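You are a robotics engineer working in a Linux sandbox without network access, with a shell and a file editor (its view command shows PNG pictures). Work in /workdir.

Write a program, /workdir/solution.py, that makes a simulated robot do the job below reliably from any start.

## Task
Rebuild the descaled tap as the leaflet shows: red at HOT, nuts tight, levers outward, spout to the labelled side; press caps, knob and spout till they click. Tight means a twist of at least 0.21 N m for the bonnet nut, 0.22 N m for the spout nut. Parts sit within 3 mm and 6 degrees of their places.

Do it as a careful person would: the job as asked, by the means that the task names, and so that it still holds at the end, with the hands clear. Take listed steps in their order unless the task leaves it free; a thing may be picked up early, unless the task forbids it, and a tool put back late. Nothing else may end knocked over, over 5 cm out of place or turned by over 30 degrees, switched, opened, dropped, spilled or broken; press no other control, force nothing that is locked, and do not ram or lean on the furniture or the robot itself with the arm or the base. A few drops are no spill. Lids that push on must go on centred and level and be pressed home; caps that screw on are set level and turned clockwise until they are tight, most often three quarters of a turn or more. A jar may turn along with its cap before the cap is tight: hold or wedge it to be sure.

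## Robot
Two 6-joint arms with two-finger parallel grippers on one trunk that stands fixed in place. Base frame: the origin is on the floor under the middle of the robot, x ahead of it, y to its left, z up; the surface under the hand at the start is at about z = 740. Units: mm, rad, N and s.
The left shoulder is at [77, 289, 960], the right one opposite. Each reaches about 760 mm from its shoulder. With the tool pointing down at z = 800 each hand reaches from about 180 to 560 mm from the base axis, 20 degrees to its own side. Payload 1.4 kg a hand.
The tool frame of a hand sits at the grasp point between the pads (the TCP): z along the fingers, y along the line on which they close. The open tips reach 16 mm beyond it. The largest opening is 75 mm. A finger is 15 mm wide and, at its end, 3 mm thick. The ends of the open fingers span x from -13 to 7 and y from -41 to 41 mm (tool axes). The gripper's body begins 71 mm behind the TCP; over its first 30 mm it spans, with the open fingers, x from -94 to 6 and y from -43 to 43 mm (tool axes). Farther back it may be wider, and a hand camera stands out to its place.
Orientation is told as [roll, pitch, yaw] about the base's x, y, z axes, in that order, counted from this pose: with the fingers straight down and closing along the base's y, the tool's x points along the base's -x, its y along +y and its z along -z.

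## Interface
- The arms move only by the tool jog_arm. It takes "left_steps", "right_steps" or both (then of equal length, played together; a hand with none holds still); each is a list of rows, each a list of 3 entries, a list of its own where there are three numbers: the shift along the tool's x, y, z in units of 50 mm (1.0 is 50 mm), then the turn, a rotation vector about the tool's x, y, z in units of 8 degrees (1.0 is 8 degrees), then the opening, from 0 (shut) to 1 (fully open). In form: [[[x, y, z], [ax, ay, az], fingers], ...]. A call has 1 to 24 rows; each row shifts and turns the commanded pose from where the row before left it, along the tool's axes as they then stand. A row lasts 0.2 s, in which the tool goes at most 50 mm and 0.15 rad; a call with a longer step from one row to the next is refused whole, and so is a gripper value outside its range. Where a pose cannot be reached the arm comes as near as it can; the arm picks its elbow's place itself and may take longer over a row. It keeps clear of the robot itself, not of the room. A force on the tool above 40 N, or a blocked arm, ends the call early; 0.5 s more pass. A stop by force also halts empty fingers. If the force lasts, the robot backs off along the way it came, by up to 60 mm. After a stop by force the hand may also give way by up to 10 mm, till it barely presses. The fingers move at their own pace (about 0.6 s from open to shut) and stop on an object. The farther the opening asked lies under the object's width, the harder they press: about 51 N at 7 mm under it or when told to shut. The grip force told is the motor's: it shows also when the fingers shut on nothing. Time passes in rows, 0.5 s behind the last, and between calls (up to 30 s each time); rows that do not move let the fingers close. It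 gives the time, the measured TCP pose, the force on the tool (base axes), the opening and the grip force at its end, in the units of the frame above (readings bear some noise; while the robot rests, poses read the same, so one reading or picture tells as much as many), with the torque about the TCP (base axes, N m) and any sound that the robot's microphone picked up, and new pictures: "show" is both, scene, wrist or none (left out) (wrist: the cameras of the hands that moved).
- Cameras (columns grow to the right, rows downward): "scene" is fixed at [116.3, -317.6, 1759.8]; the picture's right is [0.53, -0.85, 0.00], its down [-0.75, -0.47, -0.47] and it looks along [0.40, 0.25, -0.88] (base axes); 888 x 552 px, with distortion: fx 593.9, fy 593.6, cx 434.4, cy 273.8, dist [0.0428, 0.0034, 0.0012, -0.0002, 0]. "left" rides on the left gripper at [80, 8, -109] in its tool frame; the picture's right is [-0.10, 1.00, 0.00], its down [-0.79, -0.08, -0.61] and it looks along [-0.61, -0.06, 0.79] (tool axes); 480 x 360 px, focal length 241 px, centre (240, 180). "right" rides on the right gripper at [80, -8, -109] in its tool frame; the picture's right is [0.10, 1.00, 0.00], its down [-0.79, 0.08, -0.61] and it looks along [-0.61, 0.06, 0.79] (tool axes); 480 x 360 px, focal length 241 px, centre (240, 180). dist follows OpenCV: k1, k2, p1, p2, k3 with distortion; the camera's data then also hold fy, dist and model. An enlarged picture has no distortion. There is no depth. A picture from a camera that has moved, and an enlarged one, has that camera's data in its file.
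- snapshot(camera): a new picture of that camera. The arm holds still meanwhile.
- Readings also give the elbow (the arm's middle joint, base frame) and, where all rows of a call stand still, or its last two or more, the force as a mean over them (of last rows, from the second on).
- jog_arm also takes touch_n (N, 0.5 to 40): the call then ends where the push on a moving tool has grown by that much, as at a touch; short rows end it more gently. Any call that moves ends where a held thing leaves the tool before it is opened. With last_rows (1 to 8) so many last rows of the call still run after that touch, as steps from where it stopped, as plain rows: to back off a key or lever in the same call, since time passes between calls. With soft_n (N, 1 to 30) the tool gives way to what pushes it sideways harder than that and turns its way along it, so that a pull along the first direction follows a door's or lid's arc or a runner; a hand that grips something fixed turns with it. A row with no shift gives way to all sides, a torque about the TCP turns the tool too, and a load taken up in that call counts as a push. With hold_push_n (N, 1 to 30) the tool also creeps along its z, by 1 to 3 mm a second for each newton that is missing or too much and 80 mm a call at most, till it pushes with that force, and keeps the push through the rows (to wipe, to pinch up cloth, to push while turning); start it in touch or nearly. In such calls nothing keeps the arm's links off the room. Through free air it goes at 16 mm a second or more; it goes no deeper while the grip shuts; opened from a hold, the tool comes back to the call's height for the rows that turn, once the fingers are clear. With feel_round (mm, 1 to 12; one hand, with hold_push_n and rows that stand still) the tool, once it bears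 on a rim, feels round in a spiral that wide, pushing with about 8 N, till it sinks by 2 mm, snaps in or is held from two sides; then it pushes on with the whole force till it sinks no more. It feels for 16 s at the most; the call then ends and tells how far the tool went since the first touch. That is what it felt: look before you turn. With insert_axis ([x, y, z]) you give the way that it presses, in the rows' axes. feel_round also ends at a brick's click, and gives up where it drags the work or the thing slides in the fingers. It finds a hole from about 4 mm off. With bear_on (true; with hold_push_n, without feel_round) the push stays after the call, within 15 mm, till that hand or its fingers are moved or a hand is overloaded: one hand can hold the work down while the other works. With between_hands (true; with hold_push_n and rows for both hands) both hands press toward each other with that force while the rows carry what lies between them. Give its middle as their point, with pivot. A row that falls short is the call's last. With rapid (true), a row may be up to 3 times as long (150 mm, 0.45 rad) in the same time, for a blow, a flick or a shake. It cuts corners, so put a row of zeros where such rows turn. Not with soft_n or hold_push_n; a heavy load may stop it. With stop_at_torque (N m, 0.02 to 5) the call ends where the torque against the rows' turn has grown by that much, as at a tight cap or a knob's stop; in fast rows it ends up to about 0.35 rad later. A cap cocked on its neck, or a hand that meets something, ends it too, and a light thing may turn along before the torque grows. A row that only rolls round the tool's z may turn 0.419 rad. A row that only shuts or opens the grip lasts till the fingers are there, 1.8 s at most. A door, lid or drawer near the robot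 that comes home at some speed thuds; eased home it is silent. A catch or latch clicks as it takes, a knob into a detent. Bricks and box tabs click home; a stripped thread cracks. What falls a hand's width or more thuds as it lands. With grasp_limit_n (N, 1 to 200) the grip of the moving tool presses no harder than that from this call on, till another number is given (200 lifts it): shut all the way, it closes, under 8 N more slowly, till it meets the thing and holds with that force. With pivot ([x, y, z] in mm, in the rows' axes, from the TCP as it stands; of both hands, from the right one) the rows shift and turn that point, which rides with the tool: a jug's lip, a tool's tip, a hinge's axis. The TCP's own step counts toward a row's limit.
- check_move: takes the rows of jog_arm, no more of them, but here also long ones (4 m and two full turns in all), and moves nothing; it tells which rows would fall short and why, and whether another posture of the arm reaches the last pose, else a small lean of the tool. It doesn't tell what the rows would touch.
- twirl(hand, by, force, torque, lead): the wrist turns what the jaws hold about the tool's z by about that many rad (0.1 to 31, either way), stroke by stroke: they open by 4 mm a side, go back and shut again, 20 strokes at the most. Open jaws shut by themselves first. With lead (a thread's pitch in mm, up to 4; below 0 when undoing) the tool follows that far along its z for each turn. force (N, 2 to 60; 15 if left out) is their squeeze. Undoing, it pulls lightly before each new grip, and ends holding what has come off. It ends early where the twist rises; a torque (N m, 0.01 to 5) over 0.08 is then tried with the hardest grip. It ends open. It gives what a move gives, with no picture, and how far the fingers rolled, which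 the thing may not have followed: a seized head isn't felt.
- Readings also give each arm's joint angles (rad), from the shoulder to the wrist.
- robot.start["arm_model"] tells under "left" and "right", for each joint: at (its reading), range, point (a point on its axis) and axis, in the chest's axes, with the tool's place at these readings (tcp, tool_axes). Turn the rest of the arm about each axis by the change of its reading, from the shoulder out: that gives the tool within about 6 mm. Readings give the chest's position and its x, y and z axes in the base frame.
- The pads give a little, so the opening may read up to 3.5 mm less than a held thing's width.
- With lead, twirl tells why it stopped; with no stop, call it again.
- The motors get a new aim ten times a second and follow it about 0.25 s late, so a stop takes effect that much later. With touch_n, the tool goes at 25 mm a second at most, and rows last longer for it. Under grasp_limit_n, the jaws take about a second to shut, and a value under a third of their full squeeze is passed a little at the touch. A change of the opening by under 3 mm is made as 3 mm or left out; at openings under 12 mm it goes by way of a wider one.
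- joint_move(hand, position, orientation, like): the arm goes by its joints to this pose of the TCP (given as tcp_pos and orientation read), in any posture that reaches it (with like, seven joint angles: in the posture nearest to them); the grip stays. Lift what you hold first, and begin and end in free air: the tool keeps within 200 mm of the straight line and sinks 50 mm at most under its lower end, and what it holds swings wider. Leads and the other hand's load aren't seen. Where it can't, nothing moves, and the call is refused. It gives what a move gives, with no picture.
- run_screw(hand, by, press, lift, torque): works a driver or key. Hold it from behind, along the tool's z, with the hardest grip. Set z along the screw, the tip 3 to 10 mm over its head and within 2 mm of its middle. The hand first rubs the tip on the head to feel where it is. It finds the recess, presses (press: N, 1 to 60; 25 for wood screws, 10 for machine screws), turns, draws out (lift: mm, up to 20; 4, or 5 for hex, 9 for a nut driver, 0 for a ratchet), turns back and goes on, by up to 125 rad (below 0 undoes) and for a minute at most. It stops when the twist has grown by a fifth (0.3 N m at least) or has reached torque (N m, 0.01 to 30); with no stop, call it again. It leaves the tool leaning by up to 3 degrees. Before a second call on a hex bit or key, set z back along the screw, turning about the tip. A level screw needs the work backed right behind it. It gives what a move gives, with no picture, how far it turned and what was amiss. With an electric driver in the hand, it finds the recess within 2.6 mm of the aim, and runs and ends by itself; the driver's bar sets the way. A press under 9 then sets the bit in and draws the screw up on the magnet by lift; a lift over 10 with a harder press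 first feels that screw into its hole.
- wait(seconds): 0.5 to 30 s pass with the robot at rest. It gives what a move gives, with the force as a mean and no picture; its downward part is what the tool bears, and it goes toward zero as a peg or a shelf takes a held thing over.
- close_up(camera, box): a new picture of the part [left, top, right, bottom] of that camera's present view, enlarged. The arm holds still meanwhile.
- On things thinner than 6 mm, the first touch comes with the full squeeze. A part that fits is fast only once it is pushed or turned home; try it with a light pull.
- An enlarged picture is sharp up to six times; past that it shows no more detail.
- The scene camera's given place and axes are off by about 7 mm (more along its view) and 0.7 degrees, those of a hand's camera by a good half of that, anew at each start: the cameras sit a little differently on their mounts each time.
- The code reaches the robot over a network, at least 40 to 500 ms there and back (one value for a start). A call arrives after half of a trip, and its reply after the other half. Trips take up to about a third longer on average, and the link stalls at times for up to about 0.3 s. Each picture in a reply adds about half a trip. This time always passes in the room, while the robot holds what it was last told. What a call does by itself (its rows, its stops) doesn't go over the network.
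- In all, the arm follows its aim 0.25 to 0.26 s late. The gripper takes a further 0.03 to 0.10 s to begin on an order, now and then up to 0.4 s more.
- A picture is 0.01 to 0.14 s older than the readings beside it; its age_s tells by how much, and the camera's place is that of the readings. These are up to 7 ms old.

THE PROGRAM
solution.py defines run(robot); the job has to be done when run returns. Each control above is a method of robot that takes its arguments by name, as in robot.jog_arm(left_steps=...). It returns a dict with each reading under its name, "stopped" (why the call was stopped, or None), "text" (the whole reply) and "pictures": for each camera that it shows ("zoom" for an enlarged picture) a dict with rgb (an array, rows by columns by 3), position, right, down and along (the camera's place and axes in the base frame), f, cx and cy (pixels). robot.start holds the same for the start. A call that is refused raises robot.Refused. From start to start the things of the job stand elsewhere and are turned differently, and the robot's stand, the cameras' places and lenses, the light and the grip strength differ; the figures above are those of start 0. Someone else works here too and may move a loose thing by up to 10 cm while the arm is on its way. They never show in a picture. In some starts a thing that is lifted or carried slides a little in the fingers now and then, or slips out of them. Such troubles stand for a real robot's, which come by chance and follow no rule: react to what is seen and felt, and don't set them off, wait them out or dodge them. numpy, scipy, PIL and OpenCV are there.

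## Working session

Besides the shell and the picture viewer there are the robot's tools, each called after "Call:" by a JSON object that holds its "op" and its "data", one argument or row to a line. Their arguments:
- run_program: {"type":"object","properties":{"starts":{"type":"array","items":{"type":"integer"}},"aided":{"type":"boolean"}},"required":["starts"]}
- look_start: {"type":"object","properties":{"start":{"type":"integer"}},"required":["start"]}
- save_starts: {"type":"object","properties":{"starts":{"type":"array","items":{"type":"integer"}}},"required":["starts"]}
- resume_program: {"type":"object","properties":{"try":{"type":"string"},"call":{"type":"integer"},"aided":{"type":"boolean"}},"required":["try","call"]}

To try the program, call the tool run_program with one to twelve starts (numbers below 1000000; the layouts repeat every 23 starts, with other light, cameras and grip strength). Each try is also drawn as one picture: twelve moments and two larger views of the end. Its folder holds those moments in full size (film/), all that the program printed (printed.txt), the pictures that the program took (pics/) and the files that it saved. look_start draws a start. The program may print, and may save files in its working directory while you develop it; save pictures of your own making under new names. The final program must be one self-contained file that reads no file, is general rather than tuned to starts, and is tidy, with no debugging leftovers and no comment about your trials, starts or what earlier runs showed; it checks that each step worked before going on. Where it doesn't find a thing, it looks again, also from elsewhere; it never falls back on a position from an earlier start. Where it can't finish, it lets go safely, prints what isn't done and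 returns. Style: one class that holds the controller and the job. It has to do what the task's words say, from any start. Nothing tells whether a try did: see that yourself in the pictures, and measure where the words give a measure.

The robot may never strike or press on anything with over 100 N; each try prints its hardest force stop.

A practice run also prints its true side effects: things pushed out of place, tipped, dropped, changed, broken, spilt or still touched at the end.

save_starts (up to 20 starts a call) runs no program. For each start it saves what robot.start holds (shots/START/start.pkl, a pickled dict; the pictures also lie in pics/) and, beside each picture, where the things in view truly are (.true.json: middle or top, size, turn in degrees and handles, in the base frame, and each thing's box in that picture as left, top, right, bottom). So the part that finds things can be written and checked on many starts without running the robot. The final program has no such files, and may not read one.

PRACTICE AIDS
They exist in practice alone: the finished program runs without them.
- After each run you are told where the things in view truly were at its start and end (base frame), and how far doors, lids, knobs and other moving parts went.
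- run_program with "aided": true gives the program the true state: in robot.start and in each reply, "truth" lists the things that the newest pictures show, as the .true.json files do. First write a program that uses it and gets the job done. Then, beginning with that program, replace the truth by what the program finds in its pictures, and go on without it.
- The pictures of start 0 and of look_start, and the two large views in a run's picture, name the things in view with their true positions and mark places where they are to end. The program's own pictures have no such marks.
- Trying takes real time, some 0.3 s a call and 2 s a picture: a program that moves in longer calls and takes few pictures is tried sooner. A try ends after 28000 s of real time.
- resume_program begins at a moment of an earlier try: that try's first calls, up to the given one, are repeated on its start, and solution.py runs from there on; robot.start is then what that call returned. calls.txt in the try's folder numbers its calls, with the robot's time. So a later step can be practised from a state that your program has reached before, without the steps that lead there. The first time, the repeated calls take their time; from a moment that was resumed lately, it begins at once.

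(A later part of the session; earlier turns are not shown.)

```bash
cd /workdir && ls && wc -l src/*.py && cat dev/mk.sh dev/go.sh && cat src/a_head.py src/b_solids.py src/b_tap.py src/b_uparts.py src/b_vkinds.py src/c_const.py
```

```text
__pycache__
dev
exp
m.png
m1.png
m2.png
m3.png
pics
runs
shots
solution.py
src
start0
  100 src/a_head.py
  320 src/b_solids.py
   24 src/b_tap.py
   38 src/b_uparts.py
   49 src/b_vkinds.py
   44 src/c_const.py
  239 src/m_motion.py
   97 src/n_see.py
  169 src/p_plan.py
  171 src/p_survey.py
  355 src/q_handle.py
   54 src/q_screw.py
  120 src/r_job.py
 1780 total
#!/bin/bash
# usage: mk.sh experiment.py   (no argument: final program)
cd /workdir
cat src/*.py > dev/core.py
if [ -n "$1" ]; then cat dev/core.py dev/harness.py "$@" > solution.py; else cat dev/core.py > solution.py; fi
python3 -m py_compile solution.py
#!/bin/bash
# go.sh RUN TAG FIRST LAST
cd /workdir
cat > exp/m.py <<X
def main(spy):
    b=restore(spy,'/workdir/runs/$1/ck_$2.pkl')
    for i in range($3,$4):
        fit_simple(b,STEPS[i]); save(b,str(i))
X
dev/mk.sh exp/lib.py exp/e4.py exp/m.py && grep "== checkpoint $2 " runs/$1/printed.txt
"""Rebuilds the basin tap, part by part, in the order of its leaflet.

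Lengths are in mm, angles in rad.  Poses are 4 x 4 matrices.  A small motion is six numbers: a shift, then a rotation
vector about a given point.
"""
import re
from types import SimpleNamespace as Record

import cv2
import numpy as np
from scipy.optimize import least_squares
from scipy.spatial import cKDTree
from scipy.spatial.transform import Rotation

DEG = np.pi / 180
AHEAD, LEFT, UP = np.eye(3)
FINGERS_DOWN = np.diag([-1.0, 1.0, -1.0])
UNTURNED = np.zeros((1, 3))
TIPPED = np.vstack([UNTURNED] + [[np.cos(a), np.sin(a), 0] for a in np.arange(6) * np.pi / 3]) * 9 * DEG
JOINTS = [0, 1, 3, 4, 5, 6]
FINGERTIP = np.array([7.0, 0.0, 16.0])
CAMERA_BODY, CAMERA_RADIUS = np.array([87.0, 0.0, -118.0]), 30.0


# ---------------------------------------------------------------------------------------------------------------- poses

def turn(vector):
    return cv2.Rodrigues(np.array(vector, float))[0]


def frame(position=(0, 0, 0), rotation=np.eye(3)):
    pose = np.eye(4)
    pose[:3, :3], pose[:3, 3] = rotation, position
    return pose


def inverse(pose):
    return frame(-pose[:3, :3].T @ pose[:3, 3], pose[:3, :3].T)


def apply(pose, points):
    return np.asarray(points, float) @ pose[:3, :3].T + pose[:3, 3]


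def shifted(pose, by):
    return frame(pose[:3, 3] + by, pose[:3, :3])


def shifts(*ranges):
    """All shifts on a grid, as poses.  Each range is an array of vectors."""
    vectors = np.zeros((1, 3))
    for steps in ranges:
        vectors = (vectors[:, None] + steps).reshape(-1, 3)
    poses = np.tile(np.eye(4), (len(vectors), 1, 1))
    poses[:, :3, 3] = vectors
    return poses


def both_ways(direction, reach, step):
    return np.outer(np.arange(-int(reach / step), int(reach / step) + 1) * step, direction)


def motion(step, pivot):
    rotation = turn(step[3:])
    return frame(pivot + step[:3] - rotation @ pivot, rotation)


def difference(start, end):
    return np.r_[end[:3, 3] - start[:3, 3], Rotation.from_matrix(end[:3, :3] @ start[:3, :3].T).as_rotvec()]


def leaning(tilt, yaw):
    """The tool's orientation with the fingers leaning by tilt from straight down toward the heading yaw."""
    return turn([0, 0, yaw]) @ turn([0, -tilt, 0]) @ FINGERS_DOWN


def spin(angle, point=np.zeros(3)):
    """A turn about the vertical through a point."""
    return motion(np.array([0, 0, 0, 0, 0, angle]), point)


def lean_of(pose):
    return float(np.arccos(min(pose[2, 2], 1.0)))


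def bearing(vector):
    return float(np.arctan2(vector[1], vector[0]))


def wrap(angle, period=2 * np.pi):
    return (angle + period / 2) % period - period / 2


def unit(vectors):
    return vectors / np.maximum(np.linalg.norm(vectors, axis=-1, keepdims=True), 1e-9)


def norm(vector):
    return float(np.linalg.norm(vector))


# --------------------------------------------------------------------------------------------------------------- solids
# A solid tells which of its edges may show from an eye point (as points and tangents), and which points lie inside it.

def segment(start, end, spacing=2.0):
    start, end = np.array(start, float), np.array(end, float)
    count = int(np.clip(norm(end - start) / spacing, 2, 30))
    points = start + (np.arange(count)[:, None] + 0.5) / count * (end - start)
    return np.hstack([points, np.tile(unit(end - start), (count, 1))])


def circle(radius, z):
    count = int(np.clip(3 * radius, 20, 56))
    angles = (np.arange(count) + 0.5) * 2 * np.pi / count
    c, s = np.cos(angles), np.sin(angles)
    return np.column_stack([radius * c, radius * s, np.full(count, z), -s, c, np.zeros(count)])


def thinned(points):
    return points[np.unique(np.round(points / 4), axis=0, return_index=True)[1]]


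def lathe(profile, pose=np.eye(4), sides=0, rims=None, bends=()):
    """A body of revolution.  The (r, z) profile runs up the outside; with sides, its widest part is a prism.  Of its
    corners, the rims always show as edges and the bends only as outline."""
    profile = np.array(profile, float)
    widest, low, high = profile[:, 0].max(), profile[:, 1].min(), profile[:, 1].max()
    section = np.zeros((int(10 * (high - low)) + 5, int(10 * widest) + 5), np.uint8)
    cv2.fillPoly(section, [np.round(10 * (profile - [0, low]) + [0, 2]).astype(np.int32)], 1)
    section = cv2.erode(section, np.ones((3, 3), np.uint8)) > 0
    angles = (np.arange(sides + 1) + 0.5) * 2 * np.pi / max(sides, 1)
    corners = np.column_stack([np.cos(angles), np.sin(angles)]) * widest / np.cos(np.pi / max(sides, 3))
    fixed = [np.zeros((0, 6))]
    for r, z in profile if rims is None else profile[rims]:
        if sides and r == widest:
            fixed += [segment([*a, z], [*b, z]) for a, b in zip(corners, corners[1:])]
        elif r > 0:
            fixed.append(circle(r, z))
    walls = [(a, b) for a, b in zip(profile, profile[1:]) if b[1] - a[1] > 2]

    def edges(eye):
        found = list(fixed)
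        for i in bends:
            ring = circle(*profile[i])
            ray = eye - ring[:, :3]
            outward = (ray[:, :2] * ring[:, :2]).sum(1) / profile[i, 0]
            below, above = (dz * outward - dr * ray[:, 2] for dr, dz in np.diff(profile[i - 1:i + 2], axis=0))
            found.append(ring[below * above < 0])
        for (r0, z0), (r1, z1) in walls:
            if sides and r0 == r1 == widest:
                found += [segment([*a, z0], [*a, z1]) for a in corners[1:]]
                continue
            cosine = (r0 + (r1 - r0) / (z1 - z0) * (eye[2] - z0)) / max(np.hypot(*eye[:2]), 1e-6)
            for sign in (1, -1) if abs(cosine) < 0.95 else ():
                angle = np.arctan2(eye[1], eye[0]) + sign * np.arccos(cosine)
                way = np.array([np.cos(angle), np.sin(angle)])
                found.append(segment([*(r0 * way), z0], [*(r1 * way), z1], 1.5))
        return np.vstack(found)

    def inside(p):
        r = np.hypot(p[..., 0], p[..., 1])
        if sides:
            flat = r * np.cos(wrap(np.arctan2(p[..., 1], p[..., 0]), 2 * np.pi / sides))
            r = np.maximum(flat, np.minimum(r, widest - 1))
        return section[np.clip(10 * (p[..., 2] - low) + 2.5, 0, len(section) - 1).astype(int),
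                       np.minimum(10 * r + 0.5, section.shape[1] - 1).astype(int)]

    reach = 1.16 * widest
    levels = np.vstack([np.linspace(a, b, int(norm(b - a) / 6) + 2) for a, b in zip(profile, profile[1:])])
    skin = np.vstack([circle(r * (reach / widest if sides else 1), z)[::2, :3] for r, z in levels])
    return Record(pose=pose, edges=edges, inside=inside, skin=thinned(skin), low=np.array([-reach, -reach, low]),
                  high=np.array([reach, reach, high]))


def rod(start, end, radius):
    """A cylinder of which only the flanks show."""
    way = np.array(end, float) - start
    rotation = Rotation.align_vectors([way], [UP])[0].as_matrix()
    return lathe([(0, 0), (radius, 0), (radius, norm(way)), (0, norm(way))], frame(start, rotation), rims=[])


def block(low, high, lines=()):
    """A box that hides what is behind it, and shows the given lines."""
    low, high = np.array(low, float), np.array(high, float)
    fixed = np.vstack([np.zeros((0, 6))] + [segment(a, b, 4) for a, b in lines])
    x, y = np.meshgrid(*(np.linspace(a, b, int((b - a) / 9) + 2) for a, b in zip(low[:2], high[:2])))
    skin = np.column_stack([x.ravel(), y.ravel(), np.full(x.size, high[2])])
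    return Record(pose=np.eye(4), edges=lambda eye: fixed, skin=skin, low=low, high=high,
                  inside=lambda p: ((p > low + 0.1) & (p < high - 0.1)).all(-1))


def board(x, y, z, rounding):
    """A board with rounded edges that lies on the table."""
    half, middle = np.array([x, y, z / 2]) - rounding, np.array([0, 0, z / 2])
    solids = []
    for along, first, second in np.eye(3), np.eye(3)[[1, 2, 0]], np.eye(3)[[2, 0, 1]]:
        solids.append(block(middle - half - rounding * along, middle + half + rounding * along))
        for corner in first + second, first - second, second - first, -first - second:
            solids.append(rod(middle + half * (corner - along), middle + half * (corner + along), rounding))
    return solids


def squashed(solid, ratio):
    """A rubber ring that is pinched to a ratio of its width along y."""
    scale = np.array([1, ratio, 1])
    return Record(pose=solid.pose, edges=lambda eye: solid.edges(eye / scale) * np.tile(scale, 2), skin=solid.skin * scale,
                  inside=lambda p: solid.inside(p / scale), low=solid.low * scale, high=solid.high * scale)


def skin(body):
    return np.vstack([apply(body.pose @ solid.pose, solid.skin) for solid in body.solids])


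def finger_thickness(z):
    return np.interp(z, [-62, -15, 14], [27, 8, 2.3])


def fingers(width):
    """The gripper at an opening, in the tool's frame."""
    def inside(p):
        x, y, z = p[..., 0], np.abs(p[..., 1]) - width / 2, p[..., 2]
        return (x < 8) & (x > 0.925 * (z - 14) - 7.5) & (z < 15.5) & (y > 0.2) & (y < finger_thickness(z) + 1.5)

    return [Record(pose=np.eye(4), inside=inside, low=np.array([-80, low, -64]), high=np.array([8, low + 30, 16]))
            for low in (width / 2, -width / 2 - 30)] + [block([-94, -70, -100], [14, 70, -64])]


def gripper_gap(points, narrow, wide):
    """How near points in the tool's frame come to the hand, while its opening goes from narrow to wide."""
    def outside(*excess):
        excess = np.array(excess)
        return (np.linalg.norm(np.maximum(excess, 0), axis=0) + np.minimum(excess.max(0), 0)).min(initial=200)

    x, y, z = points[:, 0], np.abs(points[:, 1]), points[:, 2]
    return min(outside(np.maximum(x - 7, 0.73 * (0.925 * (z - 16) - 6 - x)), np.maximum(z - 16, -71 - z),
                       np.maximum(narrow / 2 - y, y - wide / 2 - finger_thickness(z))),
               outside(np.maximum(x - 8, -94 - x), y - max(48, wide / 2 + 30), np.maximum(z + 64, -105 - z)),
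               outside(np.hypot(x + 44, y) - 52, np.maximum(z + 100, -280 - z)),
               outside(np.maximum(x - 80, -x), y - 20, np.abs(z + 122) - 18),
               outside(np.linalg.norm(points - CAMERA_BODY, axis=1) - CAMERA_RADIUS))


def fingertips(width):
    """The outline of the fingertips as the hand's camera sees it, in the tool's frame."""
    edges = []
    for side in (1, -1):
        for start, end, spacing in (((6, 0, 14.2), (-5, 0, 14.2), 1), ((-7, 0, 13.1), (-26.4, 0, -7.8), 2),
                                    ((7, 2.5, 13.2), (7, 7.8, -13.8), 2), ((7, 0.3, 14.2), (7, 2, 14.2), 0.2)):
            edges.append(segment(*((np.array(p) + [0, width / 2, 0]) * [1, side, 1] for p in (start, end)), spacing))
    return np.vstack(edges)


def hidden(points, eye, bodies):
    """Which points the bodies hide from the eye."""
    result = np.zeros(len(points), bool)
    for body in bodies:
        for solid in body.solids:
            local = inverse(body.pose @ solid.pose)
            start = apply(local, points)
            ray = apply(local, eye) - start
            ray[np.abs(ray) < 1e-9] = 1e-9
            a, b = (solid.low - start) / ray, (solid.high - start) / ray
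            near, far = np.maximum(np.minimum(a, b).max(1), 0), np.minimum(np.maximum(a, b).min(1), 1)
            hit = np.flatnonzero((near < far) & ~result)
            if len(hit):
                steps = near[hit, None] + (far - near)[hit, None] * np.linspace(0.02, 0.98, 32)
                result[hit] = solid.inside(start[hit, None] + ray[hit, None] * steps[..., None]).any(1)
    return result


# ------------------------------------------------------------------------------------------------------------- pictures

def project(view, points):
    local = (points - view.pose[:3, 3]) @ view.pose[:3, :3]
    return local[..., :2] / np.maximum(local[..., 2:], 1) * view.f + view.centre


def in_picture(view, pixels, margin=3):
    return ((pixels > margin) & (pixels < np.array(view.image.shape[1::-1]) - 1 - margin)).all(-1)


def pixels_per_mm(view, point):
    return view.f / max((point - view.pose[:3, 3]) @ view.pose[:3, 2], 1)


def normals(view, edges):
    along = project(view, edges[:, :3] + 0.1 * edges[:, 3:]) - project(view, edges[:, :3])
    return unit(along[:, ::-1] * [1, -1])


def move_edges(pose, edges):
    return np.hstack([apply(pose, edges[:, :3]), edges[:, 3:] @ pose[:3, :3].T])


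def outline(view, bodies, others=(), margin=3):
    """The edges of the bodies that show in a view, when the other bodies stand there too."""
    eye, edges = view.pose[:3, 3], []
    for body in bodies:
        for solid in body.solids:
            pose = body.pose @ solid.pose
            edges.append(move_edges(pose, solid.edges(apply(inverse(pose), eye))))
    edges = np.vstack(edges)
    edges = edges[in_picture(view, project(view, edges[:, :3]), margin)]
    return edges[~hidden(edges[:, :3], eye, [*bodies, *others])]


def edge_maps(view, blur):
    """How much each pixel looks like an edge, for eight directions of its normal."""
    blur = max(1.0, round(2 * blur) / 2)
    if blur not in view.maps:
        gx, gy = (cv2.Sobel(view.image, cv2.CV_32F, *way) / 8 for way in ((1, 0), (0, 1)))
        across = [np.linalg.norm(gx * np.cos(a) + gy * np.sin(a), axis=2) for a in np.arange(8, dtype='f') * np.pi / 8]
        maps = [np.maximum(across[i] - 1.5 * across[(i + 4) % 8] - view.noise, 0) for i in range(8)]
        view.maps[blur] = np.stack([cv2.GaussianBlur(m / (m + 3), (0, 0), blur) for m in maps]) * np.hypot(1, blur / 1.5)
        view.maps[blur][:, [0, -1]] = view.maps[blur][:, :, [0, -1]] = 0
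    return view.maps[blur]


def rate(view, edges, motions, blur):
    """How well the edges match the picture after each of the motions."""
    maps = edge_maps(view, blur)
    normal = normals(view, edges)
    direction = np.round(np.arctan2(normal[:, 1], normal[:, 0]) / np.pi * 8).astype(int) % 8
    moved = edges[:, :3] @ motions[:, :3, :3].transpose(0, 2, 1) + motions[:, None, :3, 3]
    pixels = np.clip(project(view, moved) + 0.5, 0, [maps.shape[2] - 1, maps.shape[1] - 1]).astype(int)
    return maps[direction, pixels[..., 1], pixels[..., 0]].mean(1)


def colour_at(view, points):
    """The logarithm of the colour that most of these points have in a view."""
    pixels = project(view, points)
    pixels = np.round(pixels[in_picture(view, pixels)]).astype(int)
    return np.log(np.median(view.rgb[pixels[:, 1], pixels[:, 0]], axis=0) + 3) if len(pixels) else np.zeros(3)


def warmth(view, points):
    red, _, blue = colour_at(view, points)
    return red - blue


def tint(view, body, others):
    """The colour of a body against that of the table round it."""
    points, eye = skin(body), view.pose[:3, 3]
    around = apply(body.pose, circle(np.abs(body.solids[0].high[:2]).max() + 7, 0)[:, :3])
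    return colour_at(view, points[~hidden(points, eye, [body, *others])]) - colour_at(view, around)


def nearest_edges(view, pixels, normal, reach):
    """Looks along each normal for a strong edge close by.  Returns the offsets and strengths."""
    offsets = np.arange(-reach - 1, reach + 1.01, 0.5)
    profile = 0
    for aside in (-1.5, 0, 1.5):
        at = (pixels[:, None] + normal[:, None] * offsets[:, None] + aside * normal[:, None, ::-1] * [1, -1]).astype('f')
        profile = profile + cv2.remap(view.image, at[..., 0], at[..., 1], cv2.INTER_CUBIC, borderMode=cv2.BORDER_REPLICATE)
    slope = np.linalg.norm(profile[:, 2:] - profile[:, :-2], axis=2) / 3
    before, middle, after, offsets = slope[:, :-2], slope[:, 1:-1], slope[:, 2:], offsets[2:-2]
    merit = (middle >= before) & (middle > after) & (middle > 0.6 + 1.7 * view.noise)
    merit = merit * np.sqrt(middle) * np.exp(-0.5 * (offsets / (0.6 * reach)) ** 2)
    best = np.arange(len(pixels)), merit.argmax(1)
    a, b, c = before[best], middle[best], after[best]
    return offsets[best[1]] + 0.25 * (a - c) / np.minimum(a - 2 * b + c, -1e-6), b * (merit[best] > 0)


def align(sights, pivot, spread, reaches, start=np.eye(4)):
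    """Finds the rigid motion that lays edges onto their pictures.  sights are (view, edges); spread is how far each of
    the six numbers of the motion may be expected to go.  Returns the motion, its information and the matched share."""
    prior, moved, share = np.diag(1 / np.square(spread)), start, 0.0
    information = prior
    sights = [(view, edges) for view, edges in sights if len(edges)]
    for reach in reaches if sights else ():
        matches = []
        for view, edges in sights:
            now = move_edges(moved, edges)
            pixels, normal = project(view, now[:, :3]), normals(view, now)
            offset, strength = nearest_edges(view, pixels, normal, reach * view.grain)
            matches.append((view, edges[:, :3], normal, pixels + normal * offset[:, None], strength / (strength + 3)))
        for _ in range(4):
            step = difference(frame(pivot), moved @ frame(pivot))
            information, pull, hits = prior.copy(), -prior @ step, []
            for view, points, normal, seen, trust in matches:
                points = apply(moved, points)
                pixels, depth = project(view, points), (points - view.pose[:3, 3]) @ view.pose[:3, 2]
                error = ((seen - pixels) * normal).sum(1) / view.grain
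                slope = np.column_stack([normal * view.f, -((pixels - view.centre) * normal).sum(1)])
                slope = slope @ view.pose[:3, :3].T / (depth[:, None] * view.grain)
                jacobian = np.hstack([slope, np.cross(points - apply(moved, pivot), slope)])
                weight = trust / (1 + (3.5 * error / reach) ** 2) / (0.5 * reach) ** 2
                information += jacobian.T @ (jacobian * weight[:, None])
                pull += jacobian.T @ (weight * error)
                hits.append((np.abs(error) < 0.8) & (trust > 0))
            moved = motion(np.linalg.solve(information, pull), apply(moved, pivot)) @ moved
            share = float(np.concatenate(hits).mean())
    return moved, information, share


def search(views, body, grid, turns, blur, others=()):
    """Tries a body at each of the turns and shifts.  Returns the best score and the pose that has it."""
    best = -1.0, body.pose
    for vector in turns:
        trial = Record(pose=frame(body.pose[:3, 3], turn(vector) @ body.pose[:3, :3]), solids=body.solids)
        sights = [(view, outline(view, [trial], others, -60)[::2]) for view in views]
        total = sum(rate(view, edges, grid, blur) * len(edges) for view, edges in sights if len(edges))
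        score = np.max(total) / max(sum(len(edges) for _, edges in sights), 1)
        if score > best[0]:
            best = score, grid[np.argmax(total)] @ trial.pose
    return best


def refine(views, body, pivot, spread, others=()):
    """Fits a body's pose to the views.  Returns the share of its edges that then show where they should."""
    for reaches in (4, 3), (2.5, 2, 1.5):
        sights = [(view, outline(view, [body], others)) for view in views]
        moved, _, share = align(sights, apply(body.pose, pivot), spread, reaches)
        body.pose = moved @ body.pose
    return share


def level_grid(reach, step):
    return shifts(both_ways(AHEAD, reach, step), both_ways(LEFT, reach, step))


# --------------------------------------------------------------------------------------------------------------- models
# The tap's frame stands on the table under the middle post, with -x toward the labels.

SIDE_POST = 76.0
GUIDE = 33.0


def tap_solids():
    solids = board(58, 130, 30.3, 2.5) + [block([-42, -95, 30], [42, 95, 49.5])]
    for side in (1, -1):
        corners = [(-58.1, side * y, z) for y, z in ((56, 9.7), (96, 9.7), (96, 23.7), (56, 23.7), (56, 9.7))]
        solids += [block([0, 0, 0], [1, 1, 1], zip(corners, corners[1:])),
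                   lathe([(0, 49), (4.2, 49), (4.2, 50), (0, 50)], frame([-32, side * 61, 0]), rims=[2]),
                   lathe([(0, 50), (12.8, 50), (12.8, 79.6), (12.6, 80), (9.9, 80), (8.7, 78.9), (8.7, 58), (0, 58)],
                         frame([0, side * SIDE_POST, 0]), rims=[3, 5])]
    return solids + [
        lathe([(0, 50), (12.8, 50), (12.8, 66), (8.8, 66), (8.8, 79.3), (8.3, 80), (6, 80), (5.05, 79), (5.05, 58), (0, 58)],
              rims=[2, 4, 7]),
        lathe([(0, 50), (6.75, 50), (6.75, 68), (4, 68), (3.15, 67.2), (3.15, 50)], frame([GUIDE, 0, 0]), rims=[2, 4])]


def rack_solids():
    return board(22, 110, 38, 1)


STUB, RISER, BOW, DROP = 36, 90, 48, 21


def spout_solids():
    angles = np.linspace(0, np.pi, 11)
    bow = np.column_stack([BOW * (1 - np.cos(angles)), 0 * angles, STUB + RISER + BOW * np.sin(angles)])
    riser = lathe([(0, 0), (3.7, 0), (4.7, 1), (4.7, STUB), (12.45, STUB), (12.45, STUB + 5), (9.4, STUB + 9),
                   (9.4, STUB + RISER), (0, STUB + RISER)], rims=[1, 2, 4, 5, 6])
    outlet = lathe([(0, -DROP), (10.6, -DROP), (10.6, 11.6 - DROP), (9.4, 11.6 - DROP), (9.4, 0), (0, 0)], frame(bow[-1]),
                   rims=[1, 2])
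    return [riser, outlet] + [rod(a, b, 9.4) for a, b in zip(bow, bow[1:])]


SHAPES = {
    'ring': [lathe([(14.3, 0), (24, 0), (24.45, 0.45), (24.45, 6.9), (23.5, 8), (14.3, 8), (13.55, 7.1), (13.55, 0.8)],
                   rims=[2, 3, 4, 5, 6, 7])],
    'washer': [lathe([(3.5, 0), (7.8, 0), (8.25, 0.45), (8.25, 9.55), (7.8, 10), (4.3, 10), (3.5, 9.2)], rims=[2, 3, 6],
                     bends=[4])],
    'seal': [lathe([(9.9, 0), (12, 0), (12.45, 0.45), (12.45, 9.55), (12, 10), (9.9, 10), (9.2, 9.3), (9.2, 0.7)],
                   rims=[2, 3, 6, 7], bends=[4])],
    'cartridge': [lathe([(0, 0), (6.5, 0), (7.5, 1), (7.5, 14), (11.45, 14), (11.45, 18), (7.5, 18), (7.5, 33), (6.5, 34),
                         (3.9, 34), (3.9, 53), (2.9, 54), (0, 54)], rims=[2, 4, 5, 6, 7, 9, 10, 11], bends=[8])],
    'bonnet nut': [lathe([(13.2, 0), (16, 0), (16, 14), (7.83, 14), (7.83, 10), (13.2, 10)], sides=6, rims=[1, 2, 3])],
    'spout nut': [lathe([(13.2, 0), (17.9, 0), (17.9, 28), (13.2, 40), (6.8, 40), (5.55, 38.5), (5.55, 30), (13.2, 22)],
                        rims=[1, 3, 4, 5])],
    'bell': [lathe([(21, 0), (23.45, 0), (23.45, 25), (22.3, 30), (19, 36.5), (13.5, 42), (7.95, 42), (7.95, 39), (21, 27)],
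                   rims=[1, 5, 6], bends=[2, 3, 4])],
    'lever': [lathe([(4.2, 0), (12, 0), (12.5, 0.5), (12.5, 12.5), (12, 13), (5.1, 13), (4.2, 12.1)], rims=[2, 3, 5, 6]),
              lathe([(0, 12), (3.8, 12), (6.2, 56), (5.4, 62), (2.3, 65.3), (0, 65.3)],
                    frame([0, 0, 7], turn([0, np.pi / 2, 0])), rims=[4], bends=[2, 3])],
    'cap': [lathe([(0, 0), (8.95, 0), (8.95, 7.2), (8.05, 10.25), (4.5, 11.6), (0, 12)], rims=[1, 2, 3], bends=[4])],
    'rod': [lathe([(0, 0), (2, 0), (2.95, 1), (2.95, 89), (2, 90), (0, 90)], rims=[2, 3, 4])],
    'knob': [lathe([(0, 0), (8, 0), (8, 7.75), (8, 13.6), (6.95, 15.6), (5.25, 17.3), (0, 18)], rims=[1, 2], bends=[3, 4, 5])],
    'spout': spout_solids(),
}


def kind(hold, width, squeeze, gates, seat, sights, period=0, headings=(), tilts=range(8, 57, 6), entry=7.0):
    """How a kind of part is handled.  hold: how high up the fingertips take it; width and squeeze (N): the grip there.
    gates: the heights over the table at which its bottom meets something on its way down; entry: how far it is taken
    past each; seat: the height at which it ends.  sights: the (x, z, span) of what is looked at meanwhile.  Parts that
    are not round have a period, and the headings from which the hand can take them.  Angles are in degrees."""
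    return Record(hold=hold * UP, width=width, squeeze=squeeze, gates=gates, entry=entry, seat=seat, sights=sights,
                  period=period * DEG, keyed=period == 360, headings=np.array(headings) * DEG,
                  tilts=np.array(tilts) * DEG, opening=width + 16.0)


KINDS = {
    'ring': kind(1.2, 48.9, 40, (80,), 50, [(0, -6, 98)]),
    'seal': kind(2, 24.9, 20, (80,), 66, [(0, -2, 70)], entry=1),
    'washer': kind(3.5, 16.5, 20, (80,), 56, [(0, -2, 70)], entry=1),
    'cartridge': kind(21, 15, 40, (80,), 66, [(0, 17, 85)]),
    'bonnet nut': kind(2, 32, 40, (120, 90), 74, [(0, -3, 70)], 60, range(30, 360, 60)),
    'spout nut': kind(10, 35.8, 40, (80,), 58, [(0, 12, 76)]),
    'bell': kind(8, 46.9, 40, (120, 88, 61), 58, [(0, 10, 94)]),
    'lever': kind(2, 25, 40, (120,), 100, [(20, 0, 90)], 360, [*range(-30, 31, 15), *range(135, 226, 15)]),
    'cap': kind(3.5, 17.9, 30, (120,), 113.5, [(0, -4, 70)]),
    'rod': kind(70, 5.9, 30, (68,), 50, [(0, 10, 70), (0, 62, 90)]),
    'knob': kind(4, 16, 45, (140,), 133, [(0, -22, 115)]),
    'spout': kind(STUB + 29, 18.8, 200, (98,), 98 - STUB, [(0, 14, 90), (BOW, 95, 230)], 360,
                  [*range(100, 131, 5), *range(230, 261, 5)], range(62, 75, 3), 10),
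}

# Rubber parts are held by closing the fingers only to these openings.
SOFT = {'seal': 17.0, 'washer': 13.3}

# Parts that sit tight: the opening with which the fingertips push them home, and the height at which they bear on them.
PUSHED = {'seal': (19.5, 10), 'washer': (0, 10), 'cartridge': (0, 54), 'cap': (0, 12), 'knob': (0, 18)}
CLICKING = 'cap', 'knob', 'spout'

# A lever hangs a little till its cap is on.
DROOP = motion(np.array([0, 0, 0, 0, 4 * DEG, 0]), 12.5 * AHEAD)

# The colours of parts against the table's, as logarithms of ratios; how high the parts in the rack stand.
TINTS = {('seal', None): (-0.4, 0.07, -0.44), ('washer', None): (-0.72, -0.88, -1.0), ('knob', None): (-0.1, -0.3, -0.8),
         ('bonnet nut', None): (-0.13, -0.22, -0.95), ('cap', 'red'): (0.5, -0.6, -0.8), ('cap', 'blue'): (-0.5, -0.3, 0.1)}
RACKED = {'cartridge': 24, 'rod': 0, 'spout': 38 - STUB}

# The leaflet's steps: each part, its colour, and its post (1 on the HOT side, -1 on the COLD side, 0 in the middle).
STEPS = [('ring', None, 1), ('ring', None, 0), ('ring', None, -1),
         ('seal', None, 0), ('washer', None, 1), ('washer', None, -1),
         ('cartridge', 'red', 1), ('cartridge', 'blue', -1),
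         ('bonnet nut', None, 1), ('bonnet nut', None, -1), ('spout nut', None, 0),
         ('bell', None, 1), ('bell', None, -1), ('lever', None, -1), ('lever', None, 1),
         ('cap', 'red', 1), ('cap', 'blue', -1), ('rod', None, 0), ('knob', None, 0), ('spout', None, 0)]

# The joints: how far each trails its aim (moving up, moving down), and how it answers a short kick.
LAG = np.array([[6, 30, 12, 22, 18, 15], [-6, -37, -25, -22, -18, -15]]) / 1000
KICK = np.array([15, 45, 0, 30, 26, 19]) / 1000
PULSE_YIELD = np.array([0.45, 0.6, 1, 0.44, 0.33, 0.37])
LONGEST_PULSE = np.array([5, 8, 1, 14, 14, 20]) / 1000
SCATTER = np.array([1.5, 2.0, 0, 0.8, 0.6, 0.6]) / 1000
SHOULDER, ELBOW = 1, 2
STIFFNESS = np.array([80, 80, 80, 10, 10, 10]) * 1000.0
STRAIGHTEST_ELBOW = 0.5

# How far an arm's joint zeros, base and camera may be off, and what a calibrated arm still misses.
CALIBRATION_SPREAD = np.r_[[0.03] * 6, 14, 14, 2.5, 0.004, 0.004, 0.015, 0.3, 0.3, 0.3, [0.005] * 3]
MODEL_ERROR = np.array([0.8, 0.8, 0.8, 0.004, 0.004, 0.004])

TABLE = 740.0
OVERHEAD = 235.0
HOVER = 4.0
TRAVEL_GAP = 20.0
STROKE = 60 * DEG
TIGHT = 0.4
RELAY_COST = 12.0
ATTEMPTS = 7
PUSHES = np.array([2, 5, 8, 11, 15, 19, 23, 27, 31, 34])


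class Setback(Exception):
    """A step did not work as planned."""


class TapBuilder:
    def __init__(self, robot):
        self.robot, self.clicked = robot, False
        self.scene_camera = self.camera_pose(robot.start['pictures']['scene'])
        self.arms = self.left, self.right = self.make_arm('left'), self.make_arm('right')
        self.tap, self.rack, self.hot_side = None, None, 0
        self.parts = [Record(name=name, colour=colour, kind=KINDS[name], solids=SHAPES[name], state='lost', pose=None,
                             seat=None, grip=None, on_post=False, tight=False) for name, colour, _ in STEPS]

    @staticmethod
    def camera_pose(picture):
        axes = np.array([picture['right'], picture['down'], picture['along']]).T
        return frame(picture['position'], Rotation.from_matrix(axes).as_matrix())
```

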